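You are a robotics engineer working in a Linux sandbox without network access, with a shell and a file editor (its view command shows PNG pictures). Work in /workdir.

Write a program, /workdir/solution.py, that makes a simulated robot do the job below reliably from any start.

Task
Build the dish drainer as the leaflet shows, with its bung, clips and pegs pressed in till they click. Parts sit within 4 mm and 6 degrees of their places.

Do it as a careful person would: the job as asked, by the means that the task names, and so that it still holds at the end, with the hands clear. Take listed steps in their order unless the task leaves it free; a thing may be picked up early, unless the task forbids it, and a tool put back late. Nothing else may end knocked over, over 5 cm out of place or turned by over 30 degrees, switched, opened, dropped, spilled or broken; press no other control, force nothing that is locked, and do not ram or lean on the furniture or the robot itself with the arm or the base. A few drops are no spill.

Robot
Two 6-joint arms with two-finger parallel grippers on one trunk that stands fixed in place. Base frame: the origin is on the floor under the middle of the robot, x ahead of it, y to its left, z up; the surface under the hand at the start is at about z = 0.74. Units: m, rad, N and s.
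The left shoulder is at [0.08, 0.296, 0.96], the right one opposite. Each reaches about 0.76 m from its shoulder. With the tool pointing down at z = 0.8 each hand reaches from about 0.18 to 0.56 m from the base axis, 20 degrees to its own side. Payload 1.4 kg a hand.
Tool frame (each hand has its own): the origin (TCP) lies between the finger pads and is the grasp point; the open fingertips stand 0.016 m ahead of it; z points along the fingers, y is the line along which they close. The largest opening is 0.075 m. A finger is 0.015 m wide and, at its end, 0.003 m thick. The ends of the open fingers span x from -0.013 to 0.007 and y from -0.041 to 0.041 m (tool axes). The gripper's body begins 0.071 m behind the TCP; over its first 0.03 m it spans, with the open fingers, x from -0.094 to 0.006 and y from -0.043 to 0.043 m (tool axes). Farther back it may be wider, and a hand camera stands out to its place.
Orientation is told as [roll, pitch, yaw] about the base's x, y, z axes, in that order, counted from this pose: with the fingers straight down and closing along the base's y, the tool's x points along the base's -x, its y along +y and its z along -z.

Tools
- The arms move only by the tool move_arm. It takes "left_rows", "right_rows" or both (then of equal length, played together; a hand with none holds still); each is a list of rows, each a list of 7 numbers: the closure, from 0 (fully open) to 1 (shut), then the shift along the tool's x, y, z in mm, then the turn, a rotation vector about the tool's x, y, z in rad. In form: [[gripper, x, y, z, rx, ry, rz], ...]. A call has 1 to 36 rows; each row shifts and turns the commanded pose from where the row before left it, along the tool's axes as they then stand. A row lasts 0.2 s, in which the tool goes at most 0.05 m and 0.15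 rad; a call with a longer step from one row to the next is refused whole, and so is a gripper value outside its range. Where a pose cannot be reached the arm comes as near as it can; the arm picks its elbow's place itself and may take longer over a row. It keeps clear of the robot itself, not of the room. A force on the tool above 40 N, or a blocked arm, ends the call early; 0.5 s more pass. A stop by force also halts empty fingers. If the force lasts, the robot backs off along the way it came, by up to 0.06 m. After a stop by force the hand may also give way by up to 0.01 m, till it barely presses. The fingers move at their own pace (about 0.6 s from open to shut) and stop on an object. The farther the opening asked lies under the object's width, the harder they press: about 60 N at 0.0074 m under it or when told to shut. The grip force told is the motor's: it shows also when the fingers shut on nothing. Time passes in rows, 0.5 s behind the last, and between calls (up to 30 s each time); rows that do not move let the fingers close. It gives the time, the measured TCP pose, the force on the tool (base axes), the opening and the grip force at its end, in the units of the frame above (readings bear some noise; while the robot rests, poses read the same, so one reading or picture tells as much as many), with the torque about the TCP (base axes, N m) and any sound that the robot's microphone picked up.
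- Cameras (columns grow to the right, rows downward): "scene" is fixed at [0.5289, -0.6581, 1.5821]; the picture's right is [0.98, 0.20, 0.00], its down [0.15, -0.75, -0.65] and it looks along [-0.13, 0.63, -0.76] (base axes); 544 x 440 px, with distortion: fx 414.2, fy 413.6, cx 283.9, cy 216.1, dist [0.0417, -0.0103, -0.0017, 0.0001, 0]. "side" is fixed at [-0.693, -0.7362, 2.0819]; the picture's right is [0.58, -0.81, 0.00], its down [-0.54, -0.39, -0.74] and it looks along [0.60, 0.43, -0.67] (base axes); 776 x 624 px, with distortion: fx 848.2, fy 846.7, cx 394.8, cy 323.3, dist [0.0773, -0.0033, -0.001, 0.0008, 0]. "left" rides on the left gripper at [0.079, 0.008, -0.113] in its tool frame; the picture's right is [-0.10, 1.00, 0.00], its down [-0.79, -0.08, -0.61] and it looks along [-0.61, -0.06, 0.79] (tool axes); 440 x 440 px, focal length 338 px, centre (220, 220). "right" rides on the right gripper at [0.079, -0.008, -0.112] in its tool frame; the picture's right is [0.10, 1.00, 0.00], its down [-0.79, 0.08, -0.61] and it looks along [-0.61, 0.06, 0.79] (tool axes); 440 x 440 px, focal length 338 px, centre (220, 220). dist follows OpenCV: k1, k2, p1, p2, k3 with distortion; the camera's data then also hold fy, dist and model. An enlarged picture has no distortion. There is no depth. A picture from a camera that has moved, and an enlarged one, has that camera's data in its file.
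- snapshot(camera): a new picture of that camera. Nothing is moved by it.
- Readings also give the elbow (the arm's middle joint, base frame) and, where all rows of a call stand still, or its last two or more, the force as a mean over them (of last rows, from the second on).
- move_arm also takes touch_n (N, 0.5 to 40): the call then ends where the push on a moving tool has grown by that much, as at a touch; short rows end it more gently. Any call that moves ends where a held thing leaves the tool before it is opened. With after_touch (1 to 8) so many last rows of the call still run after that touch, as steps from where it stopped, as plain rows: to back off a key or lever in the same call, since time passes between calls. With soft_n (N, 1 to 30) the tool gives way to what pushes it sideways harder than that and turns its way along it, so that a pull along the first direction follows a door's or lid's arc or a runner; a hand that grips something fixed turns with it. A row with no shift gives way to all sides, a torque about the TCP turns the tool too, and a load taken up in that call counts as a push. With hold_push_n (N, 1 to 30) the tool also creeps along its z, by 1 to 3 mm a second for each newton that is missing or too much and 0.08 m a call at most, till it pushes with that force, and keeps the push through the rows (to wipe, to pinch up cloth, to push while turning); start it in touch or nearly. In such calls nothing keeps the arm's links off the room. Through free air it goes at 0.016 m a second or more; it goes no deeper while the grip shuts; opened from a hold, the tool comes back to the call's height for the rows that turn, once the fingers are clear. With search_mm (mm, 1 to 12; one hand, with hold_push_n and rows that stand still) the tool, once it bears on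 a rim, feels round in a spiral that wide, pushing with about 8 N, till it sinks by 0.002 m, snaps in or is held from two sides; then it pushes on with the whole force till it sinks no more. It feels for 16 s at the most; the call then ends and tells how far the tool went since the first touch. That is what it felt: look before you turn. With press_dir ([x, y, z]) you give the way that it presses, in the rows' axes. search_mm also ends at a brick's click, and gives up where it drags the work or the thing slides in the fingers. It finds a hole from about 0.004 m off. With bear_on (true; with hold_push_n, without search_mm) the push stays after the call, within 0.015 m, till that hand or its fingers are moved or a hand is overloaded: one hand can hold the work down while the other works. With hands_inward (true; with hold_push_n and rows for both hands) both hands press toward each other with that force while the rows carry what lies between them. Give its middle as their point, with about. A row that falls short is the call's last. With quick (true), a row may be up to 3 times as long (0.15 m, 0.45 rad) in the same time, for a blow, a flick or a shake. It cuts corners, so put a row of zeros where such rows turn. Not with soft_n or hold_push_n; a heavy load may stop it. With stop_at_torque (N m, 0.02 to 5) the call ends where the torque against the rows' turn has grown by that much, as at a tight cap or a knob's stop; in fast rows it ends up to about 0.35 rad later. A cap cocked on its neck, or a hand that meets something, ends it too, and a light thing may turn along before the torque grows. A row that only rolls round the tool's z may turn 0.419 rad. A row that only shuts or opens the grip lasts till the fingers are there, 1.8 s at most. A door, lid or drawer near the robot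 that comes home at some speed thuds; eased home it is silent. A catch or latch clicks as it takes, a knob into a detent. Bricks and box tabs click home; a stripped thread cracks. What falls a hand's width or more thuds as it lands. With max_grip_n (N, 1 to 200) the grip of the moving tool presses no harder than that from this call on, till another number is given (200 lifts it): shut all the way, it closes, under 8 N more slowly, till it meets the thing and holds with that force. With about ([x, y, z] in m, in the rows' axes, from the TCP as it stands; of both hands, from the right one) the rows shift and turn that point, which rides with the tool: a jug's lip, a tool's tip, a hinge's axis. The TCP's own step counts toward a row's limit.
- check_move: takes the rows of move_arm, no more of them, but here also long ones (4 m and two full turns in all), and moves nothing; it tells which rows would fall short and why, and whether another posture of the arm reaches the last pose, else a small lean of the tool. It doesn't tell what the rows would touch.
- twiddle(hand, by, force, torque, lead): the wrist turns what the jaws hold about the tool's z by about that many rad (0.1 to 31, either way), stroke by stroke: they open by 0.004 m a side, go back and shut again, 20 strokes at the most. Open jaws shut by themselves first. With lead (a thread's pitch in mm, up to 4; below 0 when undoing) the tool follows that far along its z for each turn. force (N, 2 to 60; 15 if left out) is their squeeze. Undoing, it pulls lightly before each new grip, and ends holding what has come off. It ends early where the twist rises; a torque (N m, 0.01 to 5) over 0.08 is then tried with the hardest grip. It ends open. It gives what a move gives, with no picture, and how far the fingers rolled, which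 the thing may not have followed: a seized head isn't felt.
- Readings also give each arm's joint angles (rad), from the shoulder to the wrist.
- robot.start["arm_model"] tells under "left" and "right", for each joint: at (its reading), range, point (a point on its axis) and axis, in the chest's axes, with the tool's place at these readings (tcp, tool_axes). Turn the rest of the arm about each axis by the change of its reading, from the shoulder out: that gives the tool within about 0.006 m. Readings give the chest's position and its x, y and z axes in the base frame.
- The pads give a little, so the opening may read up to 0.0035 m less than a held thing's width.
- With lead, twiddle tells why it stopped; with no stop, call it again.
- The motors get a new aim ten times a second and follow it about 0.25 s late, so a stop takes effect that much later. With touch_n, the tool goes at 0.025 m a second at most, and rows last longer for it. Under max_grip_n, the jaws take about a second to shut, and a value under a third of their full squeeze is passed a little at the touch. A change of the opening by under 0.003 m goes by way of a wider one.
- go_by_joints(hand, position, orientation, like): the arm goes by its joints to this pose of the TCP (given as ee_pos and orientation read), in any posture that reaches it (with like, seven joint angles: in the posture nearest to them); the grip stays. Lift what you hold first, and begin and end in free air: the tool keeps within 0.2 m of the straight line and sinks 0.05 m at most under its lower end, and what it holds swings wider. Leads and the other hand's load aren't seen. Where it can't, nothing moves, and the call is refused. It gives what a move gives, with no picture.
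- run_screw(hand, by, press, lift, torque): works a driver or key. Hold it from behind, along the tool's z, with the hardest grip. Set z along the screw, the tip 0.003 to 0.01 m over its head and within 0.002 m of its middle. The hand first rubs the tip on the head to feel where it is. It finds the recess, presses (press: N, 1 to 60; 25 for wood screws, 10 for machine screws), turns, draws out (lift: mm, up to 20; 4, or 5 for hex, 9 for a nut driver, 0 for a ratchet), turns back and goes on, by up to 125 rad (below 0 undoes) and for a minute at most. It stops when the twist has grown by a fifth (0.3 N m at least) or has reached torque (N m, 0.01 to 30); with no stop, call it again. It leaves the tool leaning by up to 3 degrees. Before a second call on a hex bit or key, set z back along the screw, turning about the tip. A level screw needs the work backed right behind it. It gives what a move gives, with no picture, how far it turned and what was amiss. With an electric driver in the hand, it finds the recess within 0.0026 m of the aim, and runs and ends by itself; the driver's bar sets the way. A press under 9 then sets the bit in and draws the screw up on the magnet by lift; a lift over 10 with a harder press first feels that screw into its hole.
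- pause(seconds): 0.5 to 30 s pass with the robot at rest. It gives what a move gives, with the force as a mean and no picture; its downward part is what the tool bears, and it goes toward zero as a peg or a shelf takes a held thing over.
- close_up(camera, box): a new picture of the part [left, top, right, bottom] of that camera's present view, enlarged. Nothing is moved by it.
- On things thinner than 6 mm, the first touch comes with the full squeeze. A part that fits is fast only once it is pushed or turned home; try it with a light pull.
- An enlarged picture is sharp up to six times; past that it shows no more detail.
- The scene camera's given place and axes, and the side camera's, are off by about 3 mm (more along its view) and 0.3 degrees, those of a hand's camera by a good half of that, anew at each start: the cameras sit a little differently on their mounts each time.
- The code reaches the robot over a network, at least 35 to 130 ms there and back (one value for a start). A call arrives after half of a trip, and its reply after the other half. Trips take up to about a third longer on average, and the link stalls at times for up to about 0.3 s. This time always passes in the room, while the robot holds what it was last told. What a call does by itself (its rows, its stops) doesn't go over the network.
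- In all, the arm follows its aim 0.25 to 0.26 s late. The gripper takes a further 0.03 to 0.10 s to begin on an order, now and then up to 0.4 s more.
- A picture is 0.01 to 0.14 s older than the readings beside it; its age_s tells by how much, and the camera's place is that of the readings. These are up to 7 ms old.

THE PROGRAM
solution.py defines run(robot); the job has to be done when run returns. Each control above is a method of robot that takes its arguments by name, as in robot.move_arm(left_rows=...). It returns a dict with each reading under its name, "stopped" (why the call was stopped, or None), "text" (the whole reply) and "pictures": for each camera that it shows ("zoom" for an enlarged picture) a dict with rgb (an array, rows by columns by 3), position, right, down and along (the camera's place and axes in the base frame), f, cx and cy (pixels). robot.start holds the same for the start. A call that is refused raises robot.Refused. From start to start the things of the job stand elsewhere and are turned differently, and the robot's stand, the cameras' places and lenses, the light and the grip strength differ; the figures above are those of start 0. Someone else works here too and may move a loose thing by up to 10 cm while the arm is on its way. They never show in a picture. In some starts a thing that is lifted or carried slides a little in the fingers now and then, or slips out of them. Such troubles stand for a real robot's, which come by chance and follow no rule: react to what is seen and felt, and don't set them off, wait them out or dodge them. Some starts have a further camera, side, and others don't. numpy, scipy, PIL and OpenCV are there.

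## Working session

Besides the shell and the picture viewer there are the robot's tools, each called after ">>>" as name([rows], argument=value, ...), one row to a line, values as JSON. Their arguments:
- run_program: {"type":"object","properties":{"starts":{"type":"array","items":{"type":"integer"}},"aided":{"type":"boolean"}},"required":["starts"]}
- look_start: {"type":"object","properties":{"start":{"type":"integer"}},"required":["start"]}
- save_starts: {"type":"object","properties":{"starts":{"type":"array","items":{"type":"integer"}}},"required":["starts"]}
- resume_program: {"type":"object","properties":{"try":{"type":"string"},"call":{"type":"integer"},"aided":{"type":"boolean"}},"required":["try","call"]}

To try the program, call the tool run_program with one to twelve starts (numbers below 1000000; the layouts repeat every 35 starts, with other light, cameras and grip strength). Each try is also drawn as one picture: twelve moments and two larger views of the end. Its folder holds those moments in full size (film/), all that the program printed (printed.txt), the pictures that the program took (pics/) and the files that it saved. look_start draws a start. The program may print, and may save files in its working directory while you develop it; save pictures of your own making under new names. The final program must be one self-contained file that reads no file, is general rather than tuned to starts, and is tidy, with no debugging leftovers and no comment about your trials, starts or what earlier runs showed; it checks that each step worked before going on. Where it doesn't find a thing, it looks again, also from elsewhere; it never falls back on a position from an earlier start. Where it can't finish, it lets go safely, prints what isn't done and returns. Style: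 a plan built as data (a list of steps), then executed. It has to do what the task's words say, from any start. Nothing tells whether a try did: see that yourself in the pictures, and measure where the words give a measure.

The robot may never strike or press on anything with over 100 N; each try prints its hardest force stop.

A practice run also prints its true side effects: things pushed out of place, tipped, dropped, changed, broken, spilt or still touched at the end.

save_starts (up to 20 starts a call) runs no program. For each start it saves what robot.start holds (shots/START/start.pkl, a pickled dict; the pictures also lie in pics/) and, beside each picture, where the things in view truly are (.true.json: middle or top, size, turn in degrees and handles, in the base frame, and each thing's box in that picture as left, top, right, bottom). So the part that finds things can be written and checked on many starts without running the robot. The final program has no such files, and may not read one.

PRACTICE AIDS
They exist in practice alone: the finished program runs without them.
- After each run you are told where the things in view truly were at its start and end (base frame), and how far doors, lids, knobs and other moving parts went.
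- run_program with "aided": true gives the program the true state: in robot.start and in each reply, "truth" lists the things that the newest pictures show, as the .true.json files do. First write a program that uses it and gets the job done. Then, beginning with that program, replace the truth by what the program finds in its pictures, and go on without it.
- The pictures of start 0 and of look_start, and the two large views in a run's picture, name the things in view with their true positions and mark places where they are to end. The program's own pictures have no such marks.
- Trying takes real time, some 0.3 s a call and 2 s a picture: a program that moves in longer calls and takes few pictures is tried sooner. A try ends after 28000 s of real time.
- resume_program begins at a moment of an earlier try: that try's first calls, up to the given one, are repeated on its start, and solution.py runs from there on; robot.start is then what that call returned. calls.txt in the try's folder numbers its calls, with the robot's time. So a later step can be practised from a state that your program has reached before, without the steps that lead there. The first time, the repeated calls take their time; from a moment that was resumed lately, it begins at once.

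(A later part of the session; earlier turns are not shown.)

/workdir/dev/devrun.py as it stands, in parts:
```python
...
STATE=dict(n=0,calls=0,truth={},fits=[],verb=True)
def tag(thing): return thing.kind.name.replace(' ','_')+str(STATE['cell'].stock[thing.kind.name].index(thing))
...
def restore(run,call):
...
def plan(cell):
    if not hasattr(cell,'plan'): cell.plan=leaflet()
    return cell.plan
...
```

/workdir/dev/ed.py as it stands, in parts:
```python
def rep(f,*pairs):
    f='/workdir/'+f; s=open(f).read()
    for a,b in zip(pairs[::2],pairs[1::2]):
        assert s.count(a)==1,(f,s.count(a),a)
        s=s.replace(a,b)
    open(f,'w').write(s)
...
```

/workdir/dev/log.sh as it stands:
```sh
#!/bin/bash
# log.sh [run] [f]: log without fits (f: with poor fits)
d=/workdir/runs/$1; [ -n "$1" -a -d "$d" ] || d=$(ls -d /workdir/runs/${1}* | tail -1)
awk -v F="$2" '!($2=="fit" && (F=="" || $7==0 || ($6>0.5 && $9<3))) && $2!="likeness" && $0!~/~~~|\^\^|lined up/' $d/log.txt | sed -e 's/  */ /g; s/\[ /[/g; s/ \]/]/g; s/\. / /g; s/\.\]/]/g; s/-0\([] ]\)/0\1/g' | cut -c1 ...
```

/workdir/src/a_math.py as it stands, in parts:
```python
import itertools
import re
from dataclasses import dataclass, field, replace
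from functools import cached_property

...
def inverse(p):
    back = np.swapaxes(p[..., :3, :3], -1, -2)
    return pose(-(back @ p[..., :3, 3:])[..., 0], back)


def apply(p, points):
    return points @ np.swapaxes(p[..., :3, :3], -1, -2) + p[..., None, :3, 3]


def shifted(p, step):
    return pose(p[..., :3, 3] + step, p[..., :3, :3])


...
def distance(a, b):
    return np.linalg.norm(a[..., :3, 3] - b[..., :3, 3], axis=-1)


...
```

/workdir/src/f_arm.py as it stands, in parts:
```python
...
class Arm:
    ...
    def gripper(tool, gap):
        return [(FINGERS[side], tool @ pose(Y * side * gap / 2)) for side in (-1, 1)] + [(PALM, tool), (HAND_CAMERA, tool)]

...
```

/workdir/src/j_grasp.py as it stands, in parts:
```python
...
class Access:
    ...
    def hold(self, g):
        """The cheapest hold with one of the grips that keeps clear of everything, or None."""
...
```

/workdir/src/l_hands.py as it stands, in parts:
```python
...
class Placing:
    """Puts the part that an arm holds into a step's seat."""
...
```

```bash
cd /workdir; cat src/k_rmoves.py src/l_hands.py
```

```text
# ---------------------------------------------------------------- choosing the next move for a step

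@dataclass
class Move:
    cost: float
    thing: Thing
    take: Hold
    goal: Step
    meeting: tuple = ()  # where the part changes hands on the way: its pose, the giver's hold and the taker's


def free_patches(cell, thing):
    """Steps that would stand a part on the table, those best within reach of both hands first."""
    kind, table = thing.kind, cell.table.place
    period = 180 if kind.axis is Y else 360 / len(kind.twins)
    spots = [level(x, y, kind.standing, yaw) for x in np.arange(max(cell.extent[0, 0] + 0.05, 0.23), 0.6, 0.03)
             for y in np.arange(-0.5, 0.55, 0.035) for yaw in np.arange(0, period, 30) * DEG]
    places = table @ np.array(spots)
    gaps = Space(cell, cell.arms[0], [thing, *cell.arms]).gaps(kind.shape, places, 0.05, tips=1.0)
    corners = apply(places, kind.shape.frame)[..., :2]
    on_table = ((corners > cell.extent[0] + 0.03) & (corners < cell.extent[1] - 0.03)).all((1, 2))
    far = np.max([np.linalg.norm(places[:, :3, 3] - arm.kinematics.base, axis=1) for arm in cell.arms], 0)
    order = [i for i in np.argsort(np.maximum(far, 0.47) - 4 * gaps) if gaps[i] > 0.015 and on_table[i]]
    return [Step(kind.name, spots[i], stand=cell.table) for i in order[:10] + order[10::len(order) // 60 + 1]]


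def free_places(cell, thing):
    """Steps that would put a part back in the holder or the cradle, or the divider between two rods like a plate."""
    others = [other for other in cell.things if other.kind is thing.kind and other is not thing]
    racked = [("divider", cell.tray, at_mm(np.mean(LOW_NOTCHES[2:]), y, FLOOR)) for y in (0, -35, 35)]
    return [Step(name, local, stand=fixture) for name, fixture, local in stocked(cell) + racked * all(t.fitted for t in cell.stock["rod"])
            if name == thing.kind.name and fixture.known
            and all(thing.shape.distance(apply(inverse(fixture.place @ local) @ other.place, other.shape.skin), 0.02).min() > 0.012
                    for other in others)]


class Planner:
    """Finds the easiest way to get one of a step's parts to its seat: at once, by way of a stop, or from hand to hand."""

    EASY = 4.5

    def __init__(self, cell, step, later, only=None, least=2 * MM):
        self.cell, self.step, self.later, self.kind = cell, step, later, KINDS[step.part]
        self.spaces = {arm: Space(cell, arm, [cell.other(arm)], least=least) for arm in cell.arms}
        self.seat = {arm: Access(self.spaces[arm], self.kind, step.place(cell), seat=not step.on_table) for arm in cell.arms}
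        loose = [thing for thing in cell.stock[step.part] if thing.known and not thing.fitted]
        astray = [thing for thing in loose if cell.over_tray(thing.place)]
        self.sources = [(thing, arm, Access(self.spaces[arm], self.kind, thing.place))
                        for thing in ([only] if only else astray or loose) for arm in cell.arms]
        self.sources.sort(key=lambda source: source[2].bounds.min())
        self.best, self.stops = None, {}

    @property
    def bound(self):
        return self.best.cost if self.best else 60.0

    def move(self):
        for thing, arm, here in self.sources:
            found = cheapest(here, self.seat[arm], under=self.bound)
            if found:
                self.best = Move(found[0], thing, found[1], self.step)
        last_leg = min((found[0] for found in map(cheapest, self.seat.values()) if found), default=np.inf)
        for way, effort in ((self.set_down, 2.5), (self.hand_over, 4.0), (self.fetch, 4.0)):
            for thing, arm, here in self.sources:
                if self.bound > max(self.EASY, effort + last_leg + 2):
                    way(thing, arm, here, effort)
        return self.best

    def clearing(self):
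        """A move that sets aside another part which is in the way."""
        cell = self.cell
        for wanted in dict.fromkeys(source[0] for source in self.sources):
            near = [t for t in cell.things if t.kind.grips and not t.fitted and t is not wanted and distance(t.place, wanted.place) < 0.25]
            for thing in sorted(near, key=lambda t: np.linalg.norm(t.corners - wanted.middle, axis=1).min()):
                thing.known = False
                helps = Planner(cell, self.step, self.later, wanted).move()
                thing.known = True
                if helps:
                    planner = Planner(cell, Step(thing.kind.name, inverse(cell.table.place) @ thing.place, stand=cell.table), [], thing)
                    planner.stops[thing] = [stop for stop in planner.stops_for(thing) if distance(stop.place(cell), wanted.place) > 0.27]
                    for source in planner.sources:
                        planner.set_down(*source, 0)
                    if planner.best:
                        return planner.best
        return None

    def stops_for(self, thing):
        if thing not in self.stops:
            spare_seats = [replace(step) for step in self.later if step.part == self.step.part == "side"]
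            self.stops[thing] = spare_seats or free_places(self.cell, thing) + (free_patches(self.cell, thing) if self.kind.stands else [])
        return self.stops[thing]

    def fetch(self, thing, arm, _, effort):
        if self.kind.rough:
            self.set_down(thing, arm, Access(self.spaces[arm], self.kind, thing.place, self.kind.rough), effort)

    def set_down(self, thing, arm, here, effort):
        here = here.best(12)
        start = here and cheapest(here)
        if not start or effort + start[0] + 2 > self.bound:
            return
        for count, stop in enumerate(self.stops_for(thing)):
            if count > 14 and self.bound < effort + start[0] + 8:
                break
            place = stop.place(self.cell)
            first = cheapest(here, Access(self.spaces[arm], self.kind, place, here.grips), under=self.bound - effort - 1.5)
            for taker in self.cell.arms if first else ():
                second = cheapest(Access(self.spaces[taker], self.kind, place), self.seat[taker], under=self.bound - effort - first[0])
                if second:
                    self.best = Move(effort + first[0] + second[0], thing, first[1], stop)

    def hand_over(self, thing, arm, here, effort):
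        other, kind, grips = self.cell.other(arm), self.kind, self.kind.grips
        there, own = self.seat[other], np.array([grip.cost for grip in grips])
        ends = [cheapest(access) for access in (here, there)]
        if not all(ends) or effort + ends[0][0] + ends[1][0] + 1 > self.bound:
            return
        for access in (here, there):
            for g in np.flatnonzero(np.isfinite(access.bounds)):
                access.hold(g)
        stations = [level(x, y, 0.95, yaw) for x in (0.3, 0.38) for y in (-0.06, 0.06) for yaw in np.arange(0, 360, 30) * DEG]
        meetings = [[Access(self.spaces[a], kind, place, aloft=True) for a in (arm, other)] for place in stations]
        costs = np.array([(own + here.bounds + give.bounds / 2)[:, None] + own + there.bounds + take.bounds / 2 for give, take in meetings])
        tries = {}
        for index in np.argsort(costs, axis=None):
            m, g, h = np.unravel_index(index, costs.shape)
            if effort + costs[m, g, h] + 0.5 > self.bound:
                break
            give, take = meetings[m]
            s, t = give.costs[g].argmin(), take.costs[h].argmin()
            if (g, s, h, t) not in tries:
                tries[g, s, h, t] = 5 * grippers_clear(kind.twins[s] @ grips[g].place, kind.twins[t] @ grips[h].place, grips[g].width, grips[h].width)
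            if not tries[g, s, h, t]:
                continue
            tries[g, s, h, t] -= 1
            bodies = [a.body(a.hand.joints_for(tool)[0], grips[i].width) for a, tool, i in ((arm, give.tools[g, s], g), (other, take.tools[h, t], h))]
            holds = [access.check(i, j, Space(self.cell, a, self.cell.arms, body))
                     for access, i, j, a, body in ((give, g, s, arm, bodies[1]), (take, h, t, other, bodies[0]))]
            cost = all(holds) and effort + own[g] + own[h] + here.bounds[g] + there.bounds[h] + (holds[0].cost + holds[1].cost) / 2
            if cost and cost < self.bound:
                self.best = Move(cost, thing, here.hold(g), self.step, (stations[m], *holds))


def grippers_clear(first, second, *widths):
    """Whether two grippers at these poses keep far enough from each other."""
    points = np.vstack([apply(place, shape.skin[::3]) for shape, place in Arm.gripper(second, widths[1])])
    return all(shape.distance(apply(inverse(place), points), 0.012).min() > 7 * MM + spare
               for (shape, place), spare in zip(Arm.gripper(first, widths[0] + 11 * MM), Space.SPARE))

# ---------------------------------------------------------------- taking things and putting them in place

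class Lost(Trouble):
    """A thing is not where it was believed to be."""

    def __init__(self, thing, where):
        super().__init__("the %s is not %s" % (thing.kind.name, where))
        self.thing = thing


class Jammed(Trouble):
    """A part has missed its seat time after time."""


class Slid(Trouble):
    """A part is still held, but not as before."""


def posture(arm, tool):
    postures, room = arm.hand.joints_for(tool[None])
    if room[0] < 0.02:
        raise Trouble("out of the %s arm's reach" % arm.name)
    return postures[0]


def grasp(cell, thing, hold):
    """Close the fingers on a thing, looking at it on the way."""
    arm, grip, planned = hold.arm, hold.grip, thing.middle
    cell.attempt = arm, hold.tool(thing.place)
    arm.set_gap(hold.opening)
    travel(cell, arm, posture(arm, hold.tool(thing.place, Access.HOVER)))
    thing.loosen(thing.looseness(1.5, 1))
    if not cell.look(arm.camera, [thing], tries=3):
        raise Lost(thing, "where it was")
    if np.linalg.norm(thing.middle - planned) > 9 * MM and not hold.aloft:
        raise Trouble("the %s has to be taken another way" % thing.kind.name)
    tool = hold.tool(thing.place)
    tips = min(apply(place, shape.corners)[:, 2].min() for shape, place in arm.gripper(tool, hold.opening)[:2])
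    short = max(0, cell.table.place[2, 3] - tips) / -hold.way(tool)[2]
    arm.settle(hold.tool(thing.place, 28 * MM), hold.way(tool))
    for _ in range(3):
        arm.glide(hold.tool(thing.place, short), pace=8 * MM, kept=0.8, learn=0.5)
        cell.look(arm.camera, [thing], tries=3)
        say('at grip',tw(difference(arm.hand.place,hold.tool(thing.place,short))),'short %.1f'%(short*1e3))  #D
        if distance(arm.hand.place, hold.tool(thing.place, short)) < (1.3 if short else 2.5) * MM:
            break
    if short > MM:  # leaning fingers only get down to a thing on the table once they are nearly shut
        arm.set_gap(grip.width + 5 * MM)
        arm.push(-Z * 1.5, hold.tool(thing.place), 5)
    arm.set_gap(0)
    say('closed gap %.1f'%(arm.gap*1e3),arm.reply[arm.name+'_grasp_force'],tw(difference(arm.hand.place,hold.tool(thing.place))))  #D
    if not -4.5 * MM < arm.gap - grip.width < 2 * MM + grip.width * abs(grip.skew) / 2:
        arm.set_gap(hold.opening)
        raise Lost(thing, "gripped")
    tool = nudged(grip.place, difference(hold.tool(thing.place), arm.hand.place) * [1, 0, 1, 0, 1, 0])
    thing.reset(arm.hand, inverse(tool), np.zeros((6, 6)))
    thing.pinned = thing.kind.axis is Y or any(grip is other for other in thing.kind.grips)
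    unsure = 6 if thing.pinned else 3 + 0.6 * abs(grip.skew) / DEG
    thing.loosen(thing.looseness(np.array([1.5, 5, 1.5]), np.array([unsure, 1.5 if thing.pinned else 4, unsure])))
    arm.held, arm.grip, arm.dropped = thing, grip, False


def check_hold(cell, arm):
    """Measure how a part lies in the fingers, in which it may have slid or turned."""
    thing, before = arm.held, arm.held.local
    if arm.empty or not (cell.look(arm.camera, [thing], tries=3)
                         or any(cell.refind(camera, thing, 9, 14) for camera in (arm.camera, *cell.cameras))):
        raise Lost(thing, "in the hand")
    if distance(before, thing.local) > 5 * MM or angle(before, thing.local) > 5 * DEG:
        if any(cell.refind(camera, thing, 9, 7, margin=0.2) for camera in cell.cameras):
            cell.look(arm.camera, [thing])
    say('in hand',tw(difference(arm.grip.place,inverse(arm.held.local))),'gap %.1f'%(arm.gap*1e3))  #D


def pick(cell, thing, hold):
    """Take a thing and lift it clear of what it stood in."""
    grasp(cell, thing, hold)
    hold.arm.shift(Z * (thing.kind.sunk + 20 * MM), pace=8 * MM, learn=0)
    check_hold(cell, hold.arm)


def hand_over(cell, place, give, take):
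    giver, thing = give.arm, give.arm.held
    travel(cell, giver, posture(giver, give.tool(place)))
    check_hold(cell, giver)
    grasp(cell, thing, replace(take, twin=inverse(give.twin) @ take.twin))
    giver.set_gap(give.opening)
    giver.held = None
    giver.shift(-giver.hand.place[:3, 2] * Access.HOVER, pace=10 * MM)
    thing.loosen(thing.looseness(1, 1))
    check_hold(cell, take.arm)


class Placing:
    """Puts the part that an arm holds into a step's seat."""

    def __init__(self, cell, arm, step):
        self.cell, self.arm, self.step, self.thing, self.kind = cell, arm, step, arm.held, arm.held.kind
        grip = replace(arm.grip, place=inverse(self.thing.local))
        space = Space(cell, arm, [cell.other(arm)], least=-MM)
        self.hold = Access(space, self.kind, step.place(cell), [grip], seat=not step.on_table).hold(0)
        if not self.hold:
            raise Trouble("no way to seat the %s as it is held" % self.kind.name)

    def st(self,n): say(n,tw(self.misfit),'F',self.arm.force)  #D

    def tool(self, height, twist=np.zeros(6)):
        """The tool's pose with the part above its seat, and shifted and tilted by a twist."""
        return nudged(self.step.place(self.cell), twist + np.r_[Z * height, 0, 0, 0]) @ self.hold.twin @ inverse(self.thing.local)

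    @property
    def misfit(self):
        """How far the part is off its seat: a twist in the seat's axes."""
        return difference(self.step.place(self.cell), self.thing.place @ inverse(self.hold.twin))

    def watch(self, sure=0.45 * MM):
        """Measure the part and what is to carry it, with one camera after another till both are known well enough."""
        cell, step, thing, seen = self.cell, self.step, self.thing, []
        points = np.vstack([thing.corners, apply(step.place(cell), thing.shape.frame)])
        points = np.vstack([points + d * 0.04 for d in (X, -X, Y, -Y)])
        witnesses = [] if step.on_table else list(dict.fromkeys([step.stand or cell.tray, *step.carriers(cell)]))
        if self.arm.held:
            thing.loosen(thing.looseness(0.5, 0.6))
        for camera in (self.arm.camera, *cell.cameras):
            seen += cell.look(camera, witnesses + [thing], points)
            doubt = max(np.diag(cell.belief.doubt(thing, carrier)[1])[:2].max() for carrier in step.carriers(cell))
            placed = step.on_table or any(witness in seen for witness in witnesses)
            if thing in seen and placed and (np.sqrt(doubt) < sure or step.on_table or camera is not self.arm.camera):
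                break
        if not placed:
            raise Lost(witnesses[0], "where it was")
        return thing in seen

    def line_up(self, twist, within):
        """Bring the part to just above its seat, judged by the cameras."""
        for attempt in range(4):
            self.arm.settle(self.tool(self.step.depth + 7 * MM, twist), -Z)
            if not self.watch():
                check_hold(self.cell, self.arm)
                raise Slid("the %s has moved in the fingers" % self.kind.name)
            self.st('line up')  #D
            if abs(self.misfit - twist)[:2].max() < within + 0.2 * MM * attempt:
                break

    def drop_in(self):
        self.line_up(np.zeros(6), 3 * MM if self.step.on_table else 0.7 * MM)
        if self.step.depth > 15 * MM:
            self.arm.shift(-Z * (self.misfit[2] - self.step.depth + 10 * MM), pace=4 * MM, kept=0.9, learn=0)
            if self.misfit[2] > self.step.depth - 4 * MM:
                return
        self.arm.shift(-Z * (self.arm.hand.pose_at(self.arm.goal) - self.tool(0))[2, 3], pace=4 * MM, kept=0.9, learn=0)
        self.arm.push(-Z * 4)

    def slant_in(self):
        """Let one edge dip in first, draw it against the seat's wall, and right the part there."""
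        arm, depth, (ways, twists) = self.arm, self.step.depth, zip(*self.kind.slants())
        postures, room = arm.hand.joints_for(np.array([self.tool(depth, twist) for twist in twists]))
        clear = Space(self.cell, arm).clearance(postures, arm.gap, 8 * MM)
        outward = np.sign(np.array(ways)[:, 1] * self.step.hosts[0].seat[1, 3]) if self.kind.straddles else 0
        best = np.argmax(np.minimum(room / 0.15, clear / (8 * MM)) * (1 + 0.4 * outward) + 0.01 * room)
        twist, draw = twists[best], self.step.place(self.cell)[:3, :3] @ ways[best]
        self.line_up(twist, 1.0 * MM)
        arm.glide(self.tool(depth - MM, twist), pace=3 * MM, kept=0.9, learn=0)
        arm.push(-Z * 2)
        self.st('rest')  #D
        arm.push(draw * 4 - Z * 2, self.tool(depth - MM, twist * [0, 0, 0, 1, 1, 1]), 5)
        self.st('drawn')  #D
        arm.push(draw * 3 - Z * (0 if self.kind.straddles else 3), self.tool(depth - 4 * MM), 6)
        self.st('righted')  #D
        if self.kind.straddles:
            if outward[best] < 0:
                arm.push(-draw * 3, rows=8)
            self.set_upright(depth - 4 * MM)
        arm.push(-Z * 4, self.tool(0, self.upright), 4 + int(depth / (6 * MM)))

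    @property
    def upright(self):
        """The twist from a clip's seat to where that seat is when its side does not lean."""
        return difference(self.step.place(self.cell), self.step.plumb(self.cell)) * [0, 1, 0, 1, 0, 0] * self.kind.straddles

    def set_upright(self, height):
        """With a clip's legs astride a side, bring that side upright: a leaning one jams the rods."""
        self.arm.push(np.zeros(3), self.tool(height, self.upright), 5)
        for attempt in range(3):
            self.arm.hand.moved(self.arm.hand.q, 0.3)
            self.cell.sway(1)
            self.watch(sure=1)
            self.st('upright'); say(tw(self.misfit-self.upright))  #D
            if (abs(self.misfit - self.upright)[:2] < np.array([0.7, 1.0]) * MM).all():
                break
            self.arm.glide(self.tool(height, self.upright), pace=3 * MM, kept=0.9, learn=0.5)

    def seat(self):
        """Gives whether the part has gone home."""
        arm, step, robot = self.arm, self.step, self.cell.robot
        self.cell.attempt = arm, self.tool(0)
        travel(self.cell, arm, posture(arm, self.tool(step.depth + 20 * MM)))
        robot.clicked, straddles = False, self.kind.straddles and not step.on_table
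        for attempt in range(4):
            self.thing.loosen(self.thing.looseness(0.3, 0.3))
            self.watch(sure=0)
            checkpoint(self.cell,'lined up')  #D
            self.slant_in() if straddles or (attempt and not step.on_table) else self.drop_in()
            self.st('down')  #D
            for force in (8, 12, 16, 21, 27) if step.clicks else ():
                if robot.clicked or abs(self.misfit[:2]).max() > 7 * MM or (force > 8 and self.misfit[2] > max(step.depth - 4 * MM, 4.5 * MM)):
                    break
                arm.push(-Z * force)
                self.st('push %d'%force)  #D
            sunk = self.misfit[2] < 3.5 * MM
            arm.push(-Z * 1.5, rows=4)
            self.cell.sway(0.5 * bool(step.hosts))
            if robot.clicked if step.clicks else sunk and self.looks_home():
                return True
            arm.shift(Z * max(4 * MM, step.depth + 12 * MM - self.misfit[2]), pace=6 * MM, learn=0)
            self.thing.loosen(self.thing.looseness(1, 2))
            check_hold(self.cell, arm)
        return False

    @property
    def off(self):
        """How far the worse end of the part's foot is from its place: sideways, and above it."""
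        ends = apply(inverse(self.step.place(self.cell)) @ self.thing.place @ inverse(self.hold.twin), self.kind.foot) - self.kind.foot
        return np.linalg.norm(ends[:, :2], axis=1).max(), ends[:, 2].max()

    def looks_home(self):
        """Whether the cameras agree with the arm that the part is down, for it may have given way in the fingers."""
        self.thing.loosen(self.thing.looseness(0.7, 1.5))
        self.arm.hand.moved(self.arm.hand.q, 0.5)
        seen = self.watch(sure=0.6 * MM)
        self.st('home? %s %.1f %.1f'%(seen,self.off[0]*1e3,self.off[1]*1e3))  #D
        return self.step.on_table or not seen or (self.off[0] < (7 if self.step.stand else 3.5) * MM and self.off[1] < 3 * MM)

    def let_go(self):
        """Gives whether the part then sits in its seat."""
        cell, arm, thing, step = self.cell, self.arm, self.thing, self.step
        carrier = step.carriers(cell)[0]
        arm.set_gap(self.hold.opening)
        arm.held = None
        thing.reset(carrier, inverse(carrier.place) @ step.place(cell) @ self.hold.twin, np.zeros((6, 6)))
        arm.shift(-self.hold.way(arm.hand.place) * Access.HOVER, pace=8 * MM, learn=0)
        thing.fitted = step.clicks and cell.robot.clicked
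        thing.loosen(thing.looseness(*(0.4, 0.4) if thing.fitted else (2, 2)))
        seen = self.watch(sure=0) or thing.fitted or any(cell.refind(camera, thing, 7, 8) for camera in (*cell.cameras, arm.camera))
        self.st('left %s %.1f %.1f'%(seen,self.off[0]*1e3,self.off[1]*1e3))  #D
        seated = thing.fitted or step.stand or (not step.clicks and max(self.off) < 4 * MM)
        thing.rename(inverse(self.hold.twin))
        if len(step.hosts) > 1:
            thing.hand_to(cell.tray)
        if not seen:
            raise Lost(thing, "where it was put")
        return seated


def put(cell, arm, step):
    """Seat what an arm holds, and let go of it."""
    for _ in range(3):
        try:
            placing = Placing(cell, arm, step)
            home = placing.seat()
            break
        except Slid:
            home = False
    if not home:
        raise Jammed("the %s does not go in" % step.part)
    if not placing.let_go():
        raise Trouble("the %s is not in its seat" % step.part)
    if not step.stand:
        play = spread(np.array([0.5, 1.5 if step.part == "rod" else 0.4, 0.4]), np.array([1, 0.2, 0.3]))
        carrier = step.carriers(cell)[0]
        cell.belief.learn(placing.thing, carrier, inverse(carrier.place) @ step.place(cell), np.linalg.inv(play))
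```

```bash
cd /workdir; cat src/l_mcheck.py src/m_job.py; cat dev/build.py dev/lib.py dev/sum.sh dev/lg.sh dev/pp.sh dev/ed.py
```

```text
# ---------------------------------------------------------------- checking the finished work

def astray(cell, step):
    """How far the middle of a fitted part is from its place on the tray, in the seat's axes."""
    middle = step.thing.shape.middle[None]
    return (apply(inverse(step.plumb(cell)) @ step.thing.place, middle) - middle)[0]


def lean(cell, step):
    """Measure how far a handle stands beside its place because the side under it leans."""
    side = step.hosts[0].thing
    cell.sway(1)
    for camera in cell.cameras:
        cell.look(camera, [cell.tray, side, step.thing], np.vstack([side.corners, step.thing.corners]))
    say('lean',(astray(cell,step)*1e3).round(1))  #D
    return astray(cell, step)[1]


def true_up(cell, step):
    """Take a handle lightly between the fingers and set its side upright."""
    thing, across = step.thing, cell.tray.place[:3, 1]
    grips = [grip for grip in thing.kind.rough if not grip.skew]
    found = [cheapest(Access(Space(cell, arm, [cell.other(arm)]), thing.kind, thing.place, grips)) for arm in cell.arms]
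    if not any(found):
        raise Trouble("a handle is out of reach")
    hold = min(filter(None, found), key=lambda option: option[0])[1]
    arm = hold.arm
    arm.set_gap(hold.opening)
    travel(cell, arm, posture(arm, hold.tool(thing.place, Access.HOVER)))
    cell.look(arm.camera, [cell.tray, thing], tries=3)
    arm.settle(hold.tool(thing.place, 28 * MM), hold.way(arm.hand.place))
    arm.glide(hold.tool(thing.place), pace=8 * MM, kept=0.8, learn=0.5)
    arm.set_gap(hold.grip.width)
    for _ in range(4):
        off = lean(cell, step)
        if abs(off) < 0.7 * MM:
            break
        arm.shift(-across * off, pace=2 * MM, kept=0.8, learn=0)
    arm.set_gap(hold.opening)
    arm.shift(-hold.way(arm.hand.place) * Access.HOVER, pace=8 * MM, learn=0)
    park(cell, arm)


def straighten(cell, plan):
    """The sides have play in their slots, and stay as they were last pushed."""
    handles = [step for step in plan if step.part == "handle clip" and step.thing]
    for _ in range(6):
        worst = max(handles, key=lambda step: abs(lean(cell, step)), default=None)
        if not worst or abs(astray(cell, worst)[1]) < 1.6 * MM:
            return
        true_up(cell, worst)

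# ---------------------------------------------------------------- carrying out the plan

def advance(cell, step, later):
    """Bring a part to a step's seat, or to where the other hand can take it on."""
    planner, cell.attempt = Planner(cell, step, later), None
    move = planner.move() or planner.clearing()
    if not move:
        raise Trouble("no %s is within reach" % step.part)
    thing, arm = move.thing, move.take.arm
    say('=====',tag(thing),arm.name,'cost %.1f'%move.cost,((move.take.grip.place@PAD)[:3,3]*1e3).round(),'lean %.0f'%(np.arccos(-move.take.tool(thing.place)[2,2])/DEG),'relay' if move.goal is not step else 'handover' if move.meeting else '')  #D
    park(cell, cell.other(arm), [thing.middle, move.goal.place(cell)[:3, 3]])
    pick(cell, thing, move.take)
    if move.meeting:
        hand_over(cell, *move.meeting)
        park(cell, arm, [step.place(cell)[:3, 3]])
        arm = cell.other(arm)
    put(cell, arm, move.goal)
    if move.goal is step:
        step.thing, thing.fitted = thing, True


def set_aside(cell, arm):
    """Put down what an arm holds: in a free place of its own if it can, else flat on the table."""
    thing = arm.held
    for stop in free_places(cell, thing) + (free_patches(cell, thing)[::4] if thing.kind.stands else []):
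        try:
            return put(cell, arm, stop)
        except Lost:
            break
        except Trouble:
            arm.anchor()
    if arm.held and not arm.empty:
        lay_down(cell, arm)
    arm.held, thing.known = None, False


def lay_down(cell, arm):
    """Lower what an arm holds onto a free patch of the table till it touches, and let go."""
    for stop in free_patches(cell, arm.held)[:60]:
        tool = pose(stop.place(cell)[:3, 3] + Z * 0.14, arm.hand.place[:3, :3])
        postures, room = arm.hand.joints_for(np.array([tool, shifted(tool, -Z * 0.13)]))
        if room.min() > 0.05:
            travel(cell, arm, postures[0])
            break
    arm.shift(-Z * (arm.hand.place[2, 3] - TABLE_Z), pace=5 * MM, touch_n=6)
    arm.set_gap(min(arm.gap + 0.02, arm.OPEN))


def withdraw(cell, lost=None):
    """Get both hands empty and out of the way."""
    for arm in cell.arms:
        arm.anchor()
        if arm.held and arm.empty:
            arm.held.hand_to(cell.table)
            arm.held.known, arm.held = False, None
        elif arm.held is lost and lost:
            lay_down(cell, arm)
            lost.hand_to(cell.table)
            arm.held = None
        elif arm.held:
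            set_aside(cell, arm)
    if lost:
        lost.known = False
    for arm in cell.arms:
        arm.anchor()
        park(cell, arm)


def carry_out(cell, step, later):
    """Do one step. After a mishap, clear the hands, look anew for what is amiss, and try again."""
    troubles = []
    for _ in range(12):
        if step.thing:
            return
        try:
            advance(cell, step, later)
        except Trouble as trouble:
            say('TROUBLE',trouble); checkpoint(cell,'trouble')  #D
            troubles.append(trouble)
            cell.mishaps += [cell.attempt] if cell.attempt else []
            if len(troubles) > 5:
                raise
            withdraw(cell, getattr(trouble, "thing", None))
            take_stock(cell, step.part)
        checkpoint(cell,'done')  #D
    raise Trouble("the %s does not get to its seat" % step.part)


def run(robot):
    cell, plan = Cell(robot), leaflet()
    try:
        survey(cell)
        for number, step in enumerate(plan):
            carry_out(cell, step, plan[number + 1:])
        withdraw(cell)
        straighten(cell, plan)
    except Trouble as trouble:
        print("Stopped: %s." % trouble)
    try:
        withdraw(cell)
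    except Trouble as trouble:
        print("The hands are not clear: %s." % trouble)
    undone = [step.part for step in plan if not step.thing]
    print("Not fitted: %s." % ", ".join(undone) if undone else "The dish drainer is built.")
"""build.py [out]: the self-contained program"""
import glob,re,sys
text='\n'.join(open(f).read() for f in sorted(glob.glob('/workdir/src/*.py')))
text='\n'.join(l for l in text.split('\n') if not l.endswith('#D'))
text=re.sub(r'\n{4,}','\n\n\n',text)
text=re.sub(r'\n\n\n( +)',r'\n\n\1',text)
text=re.sub(r'\n+(# -{60})',r'\n\n\n\1',text)
compile(text,'solution.py','exec')
assert not re.search(r'\b(say|checkpoint|tag|tw|st)\(',text)
open(sys.argv[1] if len(sys.argv)>1 else '/workdir/solution.py','w').write(text.rstrip()+'\n')
print(text.count('\n'),'lines')
import glob,pickle,sys,time,json,os
_src=os.environ.get('SRC','/workdir/src')
for _f in sorted(glob.glob(_src+'/*.py')):
    exec(compile(open(_f).read(),_f,'exec'),globals())
np.set_printoptions(precision=4,suppress=True,linewidth=170)
#!/bin/bash
# sum.sh RUN: troubles and sounds per start
for d in $(ls -d /workdir/runs/${1}_* | sort -V); do echo "## ${d##*_} $(tail -1 $d/log.txt)"
grep -a "TROUBLE\|GAVE\|missing\|Error\|>>" $d/log.txt | grep -v "heard: snap'\]$\|missing \[\]" | sed -e 's/   >> //; s/TROUBLE/T:/' | awk '{k=$0; sub(/^[^ ]* /,"",k); if(seen[k]++<1) print}' | cut -c1-${2:-150}; done
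#!/bin/bash
# lg.sh RUN from to [f|a]
if [ "$4" = a ]; then sed -e 's/  */ /g; s/\[ /[/g; s/ \]/]/g; s/\. / /g; s/\.\]/]/g' /workdir/runs/$1/log.txt; else /workdir/dev/log.sh $1 $4; fi | awk -F'[][]' -v a=$2 -v b=$3 '$2>=a && $2<=b' | grep -v "CHECKPOINT" | sed -e 's/ F \[.*//'
#!/bin/bash
cd /workdir/dev; export OMP_NUM_THREADS=1 OPENBLAS_NUM_THREADS=1
printf '%s\n' "$@" | xargs -P2 -n1 python t_plan.py 2>&1
def rep(f,*pairs):
    f='/workdir/'+f; s=open(f).read()
    for a,b in zip(pairs[::2],pairs[1::2]):
        assert s.count(a)==1,(f,s.count(a),a)
        s=s.replace(a,b)
    open(f,'w').write(s)
def between(f,a,b,new):
    f='/workdir/'+f; s=open(f).read(); i=s.index(a); j=s.index(b,i+1) if b else len(s)
    open(f,'w').write(s[:i]+new+s[j:])
```

```bash
cd /workdir; python - <<'E'
import sys; sys.path.insert(0,'dev')
from ed import *
rep('src/a_math.py','import re\n','import re\nfrom contextlib import suppress\n')
E
cd dev; cat t_route.py; time python t_route.py 031_start12 732 2>&1 | tail -3;  python t_route.py 031_start12 784 2>&1 | tail -3; python t_route.py 031_start10 658 2>&1 | tail -3; ls ../runs | wc -l; ls ../runs | tail -25
```

```text
from devrun import *
STATE['log']=sys.stdout
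cell=restore(sys.argv[1],int(sys.argv[2])); PL=plan(cell); i=[s.thing is None for s in PL].index(True); step=PL[i]
arm=[a for a in cell.arms if a.held][0]; t=arm.held
print(arm.name,tag(t),arm.hand.place[:3,3],arm.hand.place[:3,2],(arm.goal/DEG).round(), 'other',(cell.other(arm).goal/DEG).round())
tool=cell.attempt[1]; goal=posture(arm,shifted(tool,Z*(step.depth+.02))); print('goal',tool[:3,3],(goal/DEG).round())
sp=Space(cell,arm); load=(t.shape,t.local)
up,down=sp.upward(arm.goal,arm.gap,load),sp.upward(goal,arm.gap,load)
print(len(up),len(down))
way=np.linspace(up[-1],down[-1],16)
for q in way:
    body=arm.body(q[None],arm.gap); pieces=[(t.shape,body[2][1]@t.local)]+body
    print(arm.hand.pose_at(q)[:3,3].round(2),[int(sp.gaps(s,p,.03)[0]*1e3) for s,p in pieces],int(arm.leeway(q[None],arm.gap,.03)[0]*1e3))
    up,down=sp.upward(arm.goal,arm.gap,load),sp.upward(goal,arm.gap,load)
            ~~~~~~~~~^^^^^^^^^^^^^^^^^^^^^^^
TypeError: Space.upward() missing 1 required positional argument: 'height'
    up,down=sp.upward(arm.goal,arm.gap,load),sp.upward(goal,arm.gap,load)
            ~~~~~~~~~^^^^^^^^^^^^^^^^^^^^^^^
TypeError: Space.upward() missing 1 required positional argument: 'height'
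    up,down=sp.upward(arm.goal,arm.gap,load),sp.upward(goal,arm.gap,load)
            ~~~~~~~~~^^^^^^^^^^^^^^^^^^^^^^^
TypeError: Space.upward() missing 1 required positional argument: 'height'
97
026_start6
026_start8
027_start0
028_start0
029_start1
029_start17
029_start23
029_start3
029_start4
029_start5
029_start6
029_start8
030_start1
031_start10
031_start11
031_start12
031_start13
031_start14
031_start15
031_start16
031_start19
031_start20
031_start21
031_start7
031_start9
real	0m1.139s
user	0m1.005s
sys	0m0.153s
```

```bash
cd /workdir; dev/lg.sh 031_start15 596 640 a | cut -c1-170; grep -n "^62[0-4]" runs/031_start15/calls.txt | cut -c1-400
```

```text
[598] fit 629 left pot0 0.79 198 sur 1.7 e0.51 [0.5 -3.1 -0.1] [-0.1 -0 0.2]
[598] at grip [-0.2 3.4 -0.2] [-0.2 -0.4 -0.1] short 0.0
[600] fit 630 left pot0 0.77 199 sur 0.4 e0.49 [-0.1 -0.3 0] [-0 -0 0]
[600] at grip [-0.5 -1.8 -0.3] [-0 0 0] short 0.0
[601] closed gap 45.4 51.8 [-0.6 -2.3 -0.7] [-0 0 0]
[603] fit 631 left pot0 0.59 214 sur 1.5 e0.34 [-0.6 -0.5 -0.1] [-0.4 0.7 0.1]
[603] in hand [0.7 0 0.4] [-0.1 -0.7 0.2] gap 45.4
[606] fit 632 left tray0 0.00 0 sur 0.0 e0.00 [0 0 0] [0 0 0]
[606] fit 633 left pot0 0.82 235 sur 1.5 e0.51 [-0.1 -0.3 -0.3] [-0.3 0.1 -0]
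[607] fit 634 scene tray0 0.77 230 sur 0.2 e0.44 [0 -0 0] [-0 -0 -0]
[607] fit 635 scene pot0 0.75 97 sur 1.0 e0.63 [-1 -0.7 -0.7] [-0.1 0 -0.1]
[609] fit 636 left tray0 0.00 0 sur 0.0 e0.00 [0 0 0] [0 0 0]
[609] fit 637 left pot0 0.85 237 sur 0.7 e0.52 [-0 -0.1 -0.2] [-0.1 0.2 -0]
[610] fit 638 scene tray0 0.76 244 sur 0.3 e0.43 [-0 -0 0] [0 0 0]
[610] fit 639 scene pot0 0.79 99 sur 0.8 e0.51 [0.5 0.5 0.3] [-0 -0.1 0.2]
[610] line up [-3.3 1.5 18.5] [0.4 0.5 0]
[612] fit 640 left tray0 0.00 0 sur 0.0 e0.00 [0 0 0] [0 0 0]
[612] fit 641 left pot0 0.86 137 sur 0.3 e0.52 [0.1 -0 -0] [-0 0 -0]
[613] fit 642 scene tray0 0.76 244 sur 0.1 e0.43 [-0 -0 0] [-0 0 0]
[613] fit 643 scene pot0 0.80 100 sur 0.5 e0.52 [0.1 0.2 -0.1] [-0 -0.1 0.1]
[613] line up [-1.2 0.6 19.1] [0.2 0.1 -0.1]
[615] fit 644 left tray0 0.00 0 sur 0.0 e0.00 [0 0 0] [0 0 0]
[615] fit 645 left pot0 0.87 235 sur 0.4 e0.54 [-0.1 -0 -0.1] [-0 0.1 0]
[616] fit 646 scene tray0 0.76 242 sur 0.2 e0.43 [0 -0 0] [0 -0 -0]
[616] fit 647 scene pot0 0.77 103 sur 0.4 e0.55 [-0 0 0] [-0 -0.1 0]
[616] line up [-1 0.2 21.3] [-0 0 -0.1]
[618] down [-1.6 0.3 -0.7] [0.2 0.4 -0.1]
[620] fit 648 left tray0 0.00 0 sur 0.0 e0.00 [0 0 0] [0 0 0]
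[620] fit 649 left pot0 0.83 137 sur 0.2 e0.49 [0.1 -0 0] [-0 -0 -0]
[621] fit 650 scene tray0 0.71 237 sur 0.4 e0.40 [0 -0 0] [-0 0 -0]
[621] fit 651 scene pot0 0.00 0 sur 0.0 e0.00 [0 0 0] [0 0 0]
[621] home? True 0.5 0.1 [-0.4 0.2 0.1] [0.1 0.1 -0.1]
[622] >> ['heard: pop']
[624] fit 652 left tray0 0.84 90 sur 0.4 e0.30 [-0.7 0.2 -0.6] [0.1 0.1 -0.1]
[624] fit 653 left pot0 0.77 439 sur 0.3 e0.60 [-0.2 -0.3 0.5] [-0.1 0.1 -0.1]
[625] fit 654 scene tray0 0.73 228 sur 0.1 e0.42 [0 -0 0] [-0 0 0]
[625] fit 655 scene pot0 0.86 111 sur 0.9 e0.51 [0.1 -0.8 -0.2] [0.1 -0 -0]
[625] left True 1.1 0.4 [-0 -1 0.3] [-0.1 0.1 -0.1]
[625] ===== divider0 right cost 5.3 [0 0 94] lean 30 relay
[629] fit 656 right divider0 0.84 500 sur 1.0 e0.50 [-0.2 -1.4 1.2] [0.2 -0.1 0.1]
[632] fit 657 right divider0 0.79 500 sur 0.3 e0.48 [-0.2 -0.4 0.1] [-0.1 0 -0]
[632] at grip [-0.1 0.2 0.3] [0.3 0.1 -0.2] short 0.0
[633] closed gap 1.9 51.9 [-0.5 0 0] [0.1 -0 -0.2]
[635] fit 658 right divider0 0.89 500 sur 0.5 e0.48 [-0.1 -0.9 0.2] [-0.1 0 0.1]
[635] in hand [1.2 0 -0.2] [0 0.2 0.1] gap 1.9
[638] fit 659 right tray0 0.74 388 sur 0.6 e0.38 [-0.5 -0.9 -0.5] [-0.1 0.1 -0.1]
[638] fit 660 right divider0 0.68 500 sur 0.5 e0.27 [0 -0.6 0.1] [-0.1 -0 -0]
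[639] fit 661 scene tray0 0.81 299 sur 0.5 e0.75 [0 -0 -0] [0 -0 -0]
[639] fit 662 scene divider0 0.81 236 sur 1.2 e0.51 [-0.1 -1.2 -0.4] [-0.2 -0 0.1]
620:620 927.2 s snapshot
621:621 927.5 s close_up
622:622 929.0 s move_arm
623:623 931.4 s move_arm
624:624 931.4 s snapshot
```

```bash
cd /workdir; ls runs/031_start15 runs/031_start15/film; cat dev/show.py dev/t_now.py; grep -a "=====" runs/031_start15/log.txt | tail -8
```

```text
runs/031_start15:
calls.txt
cell.pkl
ck0062.pkl
ck0075.pkl
ck0085.pkl
ck0098.pkl
ck0120.pkl
ck0134.pkl
ck0156.pkl
ck0170.pkl
ck0185.pkl
ck0199.pkl
ck0214.pkl
ck0232.pkl
ck0244.pkl
ck0258.pkl
ck0273.pkl
ck0286.pkl
ck0301.pkl
ck0314.pkl
ck0328.pkl
ck0341.pkl
ck0359.pkl
ck0373.pkl
ck0388.pkl
ck0402.pkl
ck0420.pkl
ck0433.pkl
ck0456.pkl
ck0469.pkl
ck0492.pkl
ck0505.pkl
ck0520.pkl
ck0532.pkl
ck0543.pkl
ck0555.pkl
ck0569.pkl
ck0581.pkl
ck0591.pkl
ck0607.pkl
ck0625.pkl
ck0639.pkl
ck0655.pkl
ck0668.pkl
ck0680.pkl
ck0695.pkl
ck0700.pkl
film
film.png
fits.pkl
log.txt
pics
printed.txt
solution.py
v

runs/031_start15/film:
00_0s.png
01_30s.png
02_71s.png
03_112s.png
04_160s.png
05_235s.png
06_333s.png
07_467s.png
08_646s.png
09_757s.png
10_890s.png
11_1038s.png
"""show.py RUN cols scale n n n : overlays of logged fits"""
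from lib import *
from models import draw,save
from PIL import Image
import lib
def rundir(r): return '/workdir/runs/'+r if r and os.path.isdir('/workdir/runs/'+r) else sorted(glob.glob('/workdir/runs/%s*'%(r if r!='last' else '')))[-1]
def load(d): return {f['n']:f for f in pickle.load(open(d+'/fits.pkl','rb'))}
def viewof(d,f): return View(np.array(Image.open(d+'/v/%04d.png'%f['view'])).astype(np.float32),f['f'],f['centre'],f['camplace'])
def others(f): return [(FINGERS[l] if l in(-1,1) else lib.__dict__.get(l,POSTS),p) for l,p in f['others'] if l is not None]
if __name__=='__main__':
    d=rundir(sys.argv[1]); F=load(d); ims=[]; sc=float(sys.argv[3])
    for n in sys.argv[4:]:
        f=F[int(n.rstrip('r'))]; v=viewof(d,f); sh=KINDS[f['kind']].shape
        img=cv2.resize((255*(v.image/255)**.75).astype('uint8'),None,fx=sc,fy=sc,interpolation=cv2.INTER_AREA if sc<1 else cv2.INTER_CUBIC)
        if not n.endswith('r'): draw(v,[(sh,f['place'])]+others(f),img=img,scale=sc,most=700)
        cv2.putText(img,'%s %s %.2f'%(n,f['tag'],f['score']),(4,14),0,.45,(255,255,0)); ims.append(img)
    save(ims,int(sys.argv[2]))
"""t_now.py RUN call [arm seat|src|rough n]: plan the next step at a checkpoint"""
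from devrun import *
STATE['log']=sys.stdout
cell=restore(sys.argv[1],int(sys.argv[2])); PL=plan(cell); i=[s.thing is None for s in PL].index(True); step=PL[i]; kind=KINDS[step.part]
for t in cell.stock[step.part]:
    if not t.fitted: print(tag(t),t.known,(t.middle*1e3).round(),round(heading(t.place)/DEG))
def desc(m): return 'none' if not m else '%s %s cost %.1f %s w%.0f z %s %s'%(tag(m.thing),m.take.arm.name,m.cost,((m.take.grip.place@PAD)[:3,3]*1e3).round(),m.take.grip.width*1e3,m.take.tool(m.thing.place)[:3,2].round(2),'relay %s'%m.goal.place(cell)[:3,3] if m.goal is not step else 'handover' if m.meeting else '')
if len(sys.argv)<4:
    t0=time.time(); p=Planner(cell,step,PL[i+1:]); print(desc(p.move() or p.clearing()),'%.1fs'%(time.time()-t0)); sys.exit()
arm=cell.arms[int(sys.argv[3])]; what=sys.argv[4]; sp=Space(cell,arm,[cell.other(arm)])
for t in [t for t in cell.stock[step.part] if not t.fitted and t.known][:1 if what=='seat' else 9]:
  A=Access(sp,kind,step.place(cell),seat=True) if what=='seat' else Access(sp,kind,t.place,kind.rough if what=='rough' else None)
  print(tag(t),'finite',np.isfinite(A.costs).sum())
  rows=[]
  for g,t in zip(*np.nonzero(np.isfinite(A.costs))):
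    grip=A.grips[g]; tool=A.tools[g,t]; h=Hold(arm,grip,kind.twins[t],False); q,room=arm.hand.joints_for(np.array([h.tool(A.place,b) for b in (0,.012,.028,.045)])); body=arm.body(q,grip.width+.011)
    gaps=[round(sp.gaps(s,p,.02,(1.5+5.5*abs(tool[2,1]))*MM*(i<2)).min()*1e3) for i,(s,p) in enumerate(body) if i!=4]
    rows.append((-min(gaps),'%s w%.0f sk%.0f z %s x %s cost %.1f room %.2f %s %s'%(((grip.place@PAD)[:3,3]*1e3).round(),grip.width*1e3,grip.skew/DEG,tool[:3,2].round(2),tool[:3,0].round(1),A.costs[g,t],room.min(),gaps,bool(A.check(g,t)))))
  for r in sorted(rows)[:int(sys.argv[5])]: print(r[1])
[456] ===== handle_clip1 left cost 2.2 [-12.   0.  19.] lean 30 
[492] ===== peg3 right cost 1.2 [ 0.  0. 80.] lean 40 
[520] ===== peg2 right cost 0.9 [ 0.  0. 80.] lean 30 
[543] ===== peg1 right cost 0.6 [ 0.  0. 80.] lean 20 
[569] ===== peg0 right cost 0.8 [ 0.  0. 80.] lean 30 
[591] ===== pot0 left cost 2.2 [ 0.  0. 70.] lean 51 
[625] ===== divider0 right cost 5.3 [ 0.  0. 94.] lean 30 relay
[655] ===== divider0 left cost 1.9 [ 0.  0. 94.] lean 42 
```

```bash
cd /workdir; python dev/show.py 031_start15 2 1 648r 650r 652r 654r
```

```text
(no output)
```

View /workdir/pics/m.png

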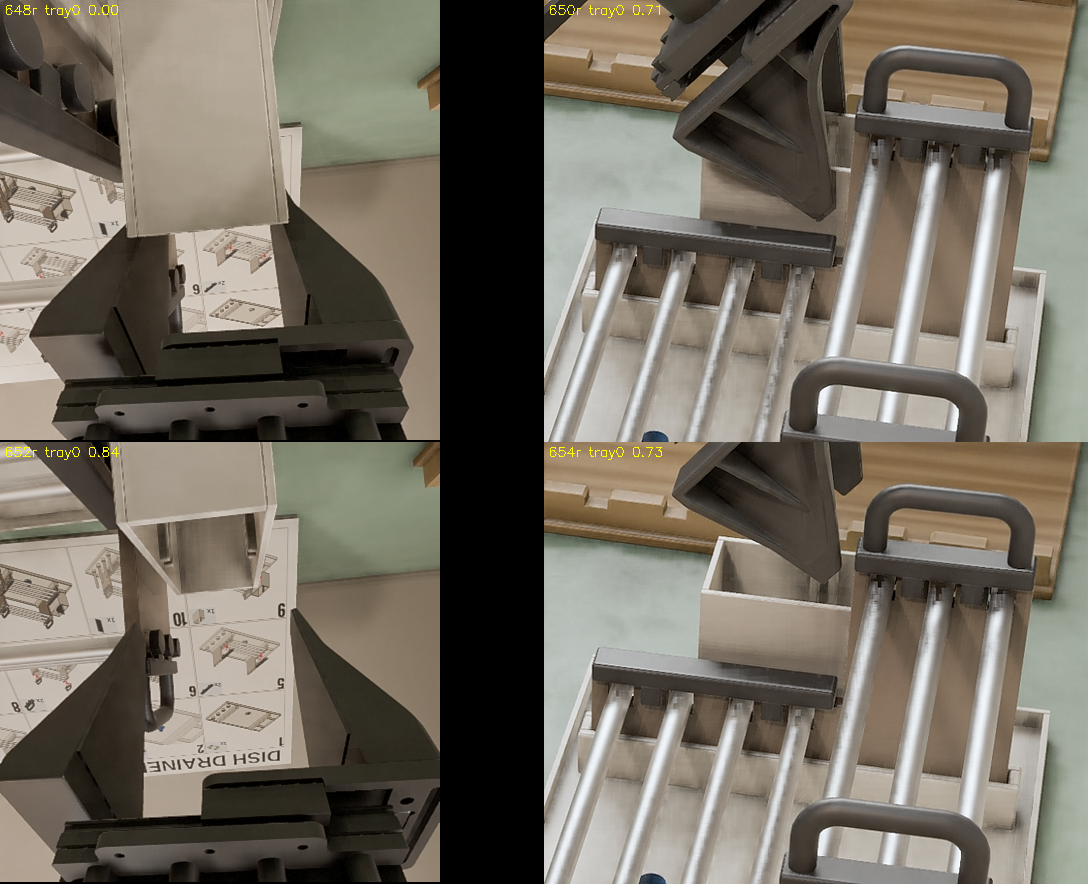

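```bash
cd /workdir/dev; cat > t_pop.py <<'E'
from devrun import *
STATE['log']=sys.stdout
cell=restore('031_start15',607); PL=plan(cell); step=PL[-2]; arm=cell.arms[0]
P=Placing(cell,arm,step); print(P.hold.opening,P.hold.cost)
for dy in (0,-.002):
  tool=shifted(P.tool(0),Y*dy)
  for gap in (.046,P.hold.opening):
    for t in cell.things:
        if not t.fitted: continue
        pts=apply(t.place,t.shape.skin)
        d=[s.distance(apply(inverse(p),pts),.02).min() for s,p in arm.gripper(tool,gap)]
        if min(d)<.02: print(gap,tag(t),np.round(np.array(d)*1e3,1))
E
python t_pop.py; grep -a "pop" ../runs/0*/log.txt | head -20; cat ../runs/031_start15/printed.txt | head; sed -n 1,12p ../runs/031_start15/calls.txt
```

```text
0.066 0.9335946422864079
0.046 side0 [10.2 20.  20.  20. ]
0.046 handle_clip1 [15.5 20.  20.  20. ]
0.046 long_clip0 [ 7.1 20.  20.  20. ]
0.046 rod0 [19.7 20.  20.  20. ]
0.046 rod5 [ 9.7 20.  20.  20. ]
0.066 side0 [ 7.6 20.  20.  20. ]
0.066 handle_clip1 [15.5 20.  20.  20. ]
0.066 long_clip0 [ 2.6 20.  20.  20. ]
0.066 rod0 [19.7 20.  20.  20. ]
0.066 rod5 [ 9.7 20.  20.  20. ]
0.046 side0 [ 9.2 20.  20.  20. ]
0.046 handle_clip1 [15.5 20.  20.  20. ]
0.046 long_clip0 [ 5.2 20.  20.  20. ]
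0.046 rod0 [19.7 20.  20.  20. ]
0.046 rod5 [ 9.7 20.  20.  20. ]
0.066 side0 [ 7.6 20.  20.  20. ]
0.066 handle_clip1 [15.5 20.  20.  20. ]
0.066 long_clip0 [ 2.6 20.  20.  20. ]
0.066 rod0 [19.7 20.  20.  20. ]
0.066 rod5 [ 9.7 20.  20.  20. ]
../runs/019_start0/log.txt:[501]    >> ['heard: pop']
../runs/020_start0/log.txt:[499]    >> ['heard: pop']
../runs/031_start15/log.txt:[622]    >> ['heard: pop']
1 3.3 s move_arm
2 6.1 s move_arm
3 6.1 s close_up
4 6.2 s snapshot
5 7.4 s close_up
6 8.0 s close_up
7 9.3 s close_up
8 10.5 s close_up
9 10.9 s close_up
10 11.0 s close_up
11 11.4 s close_up
12 11.8 s close_up
```

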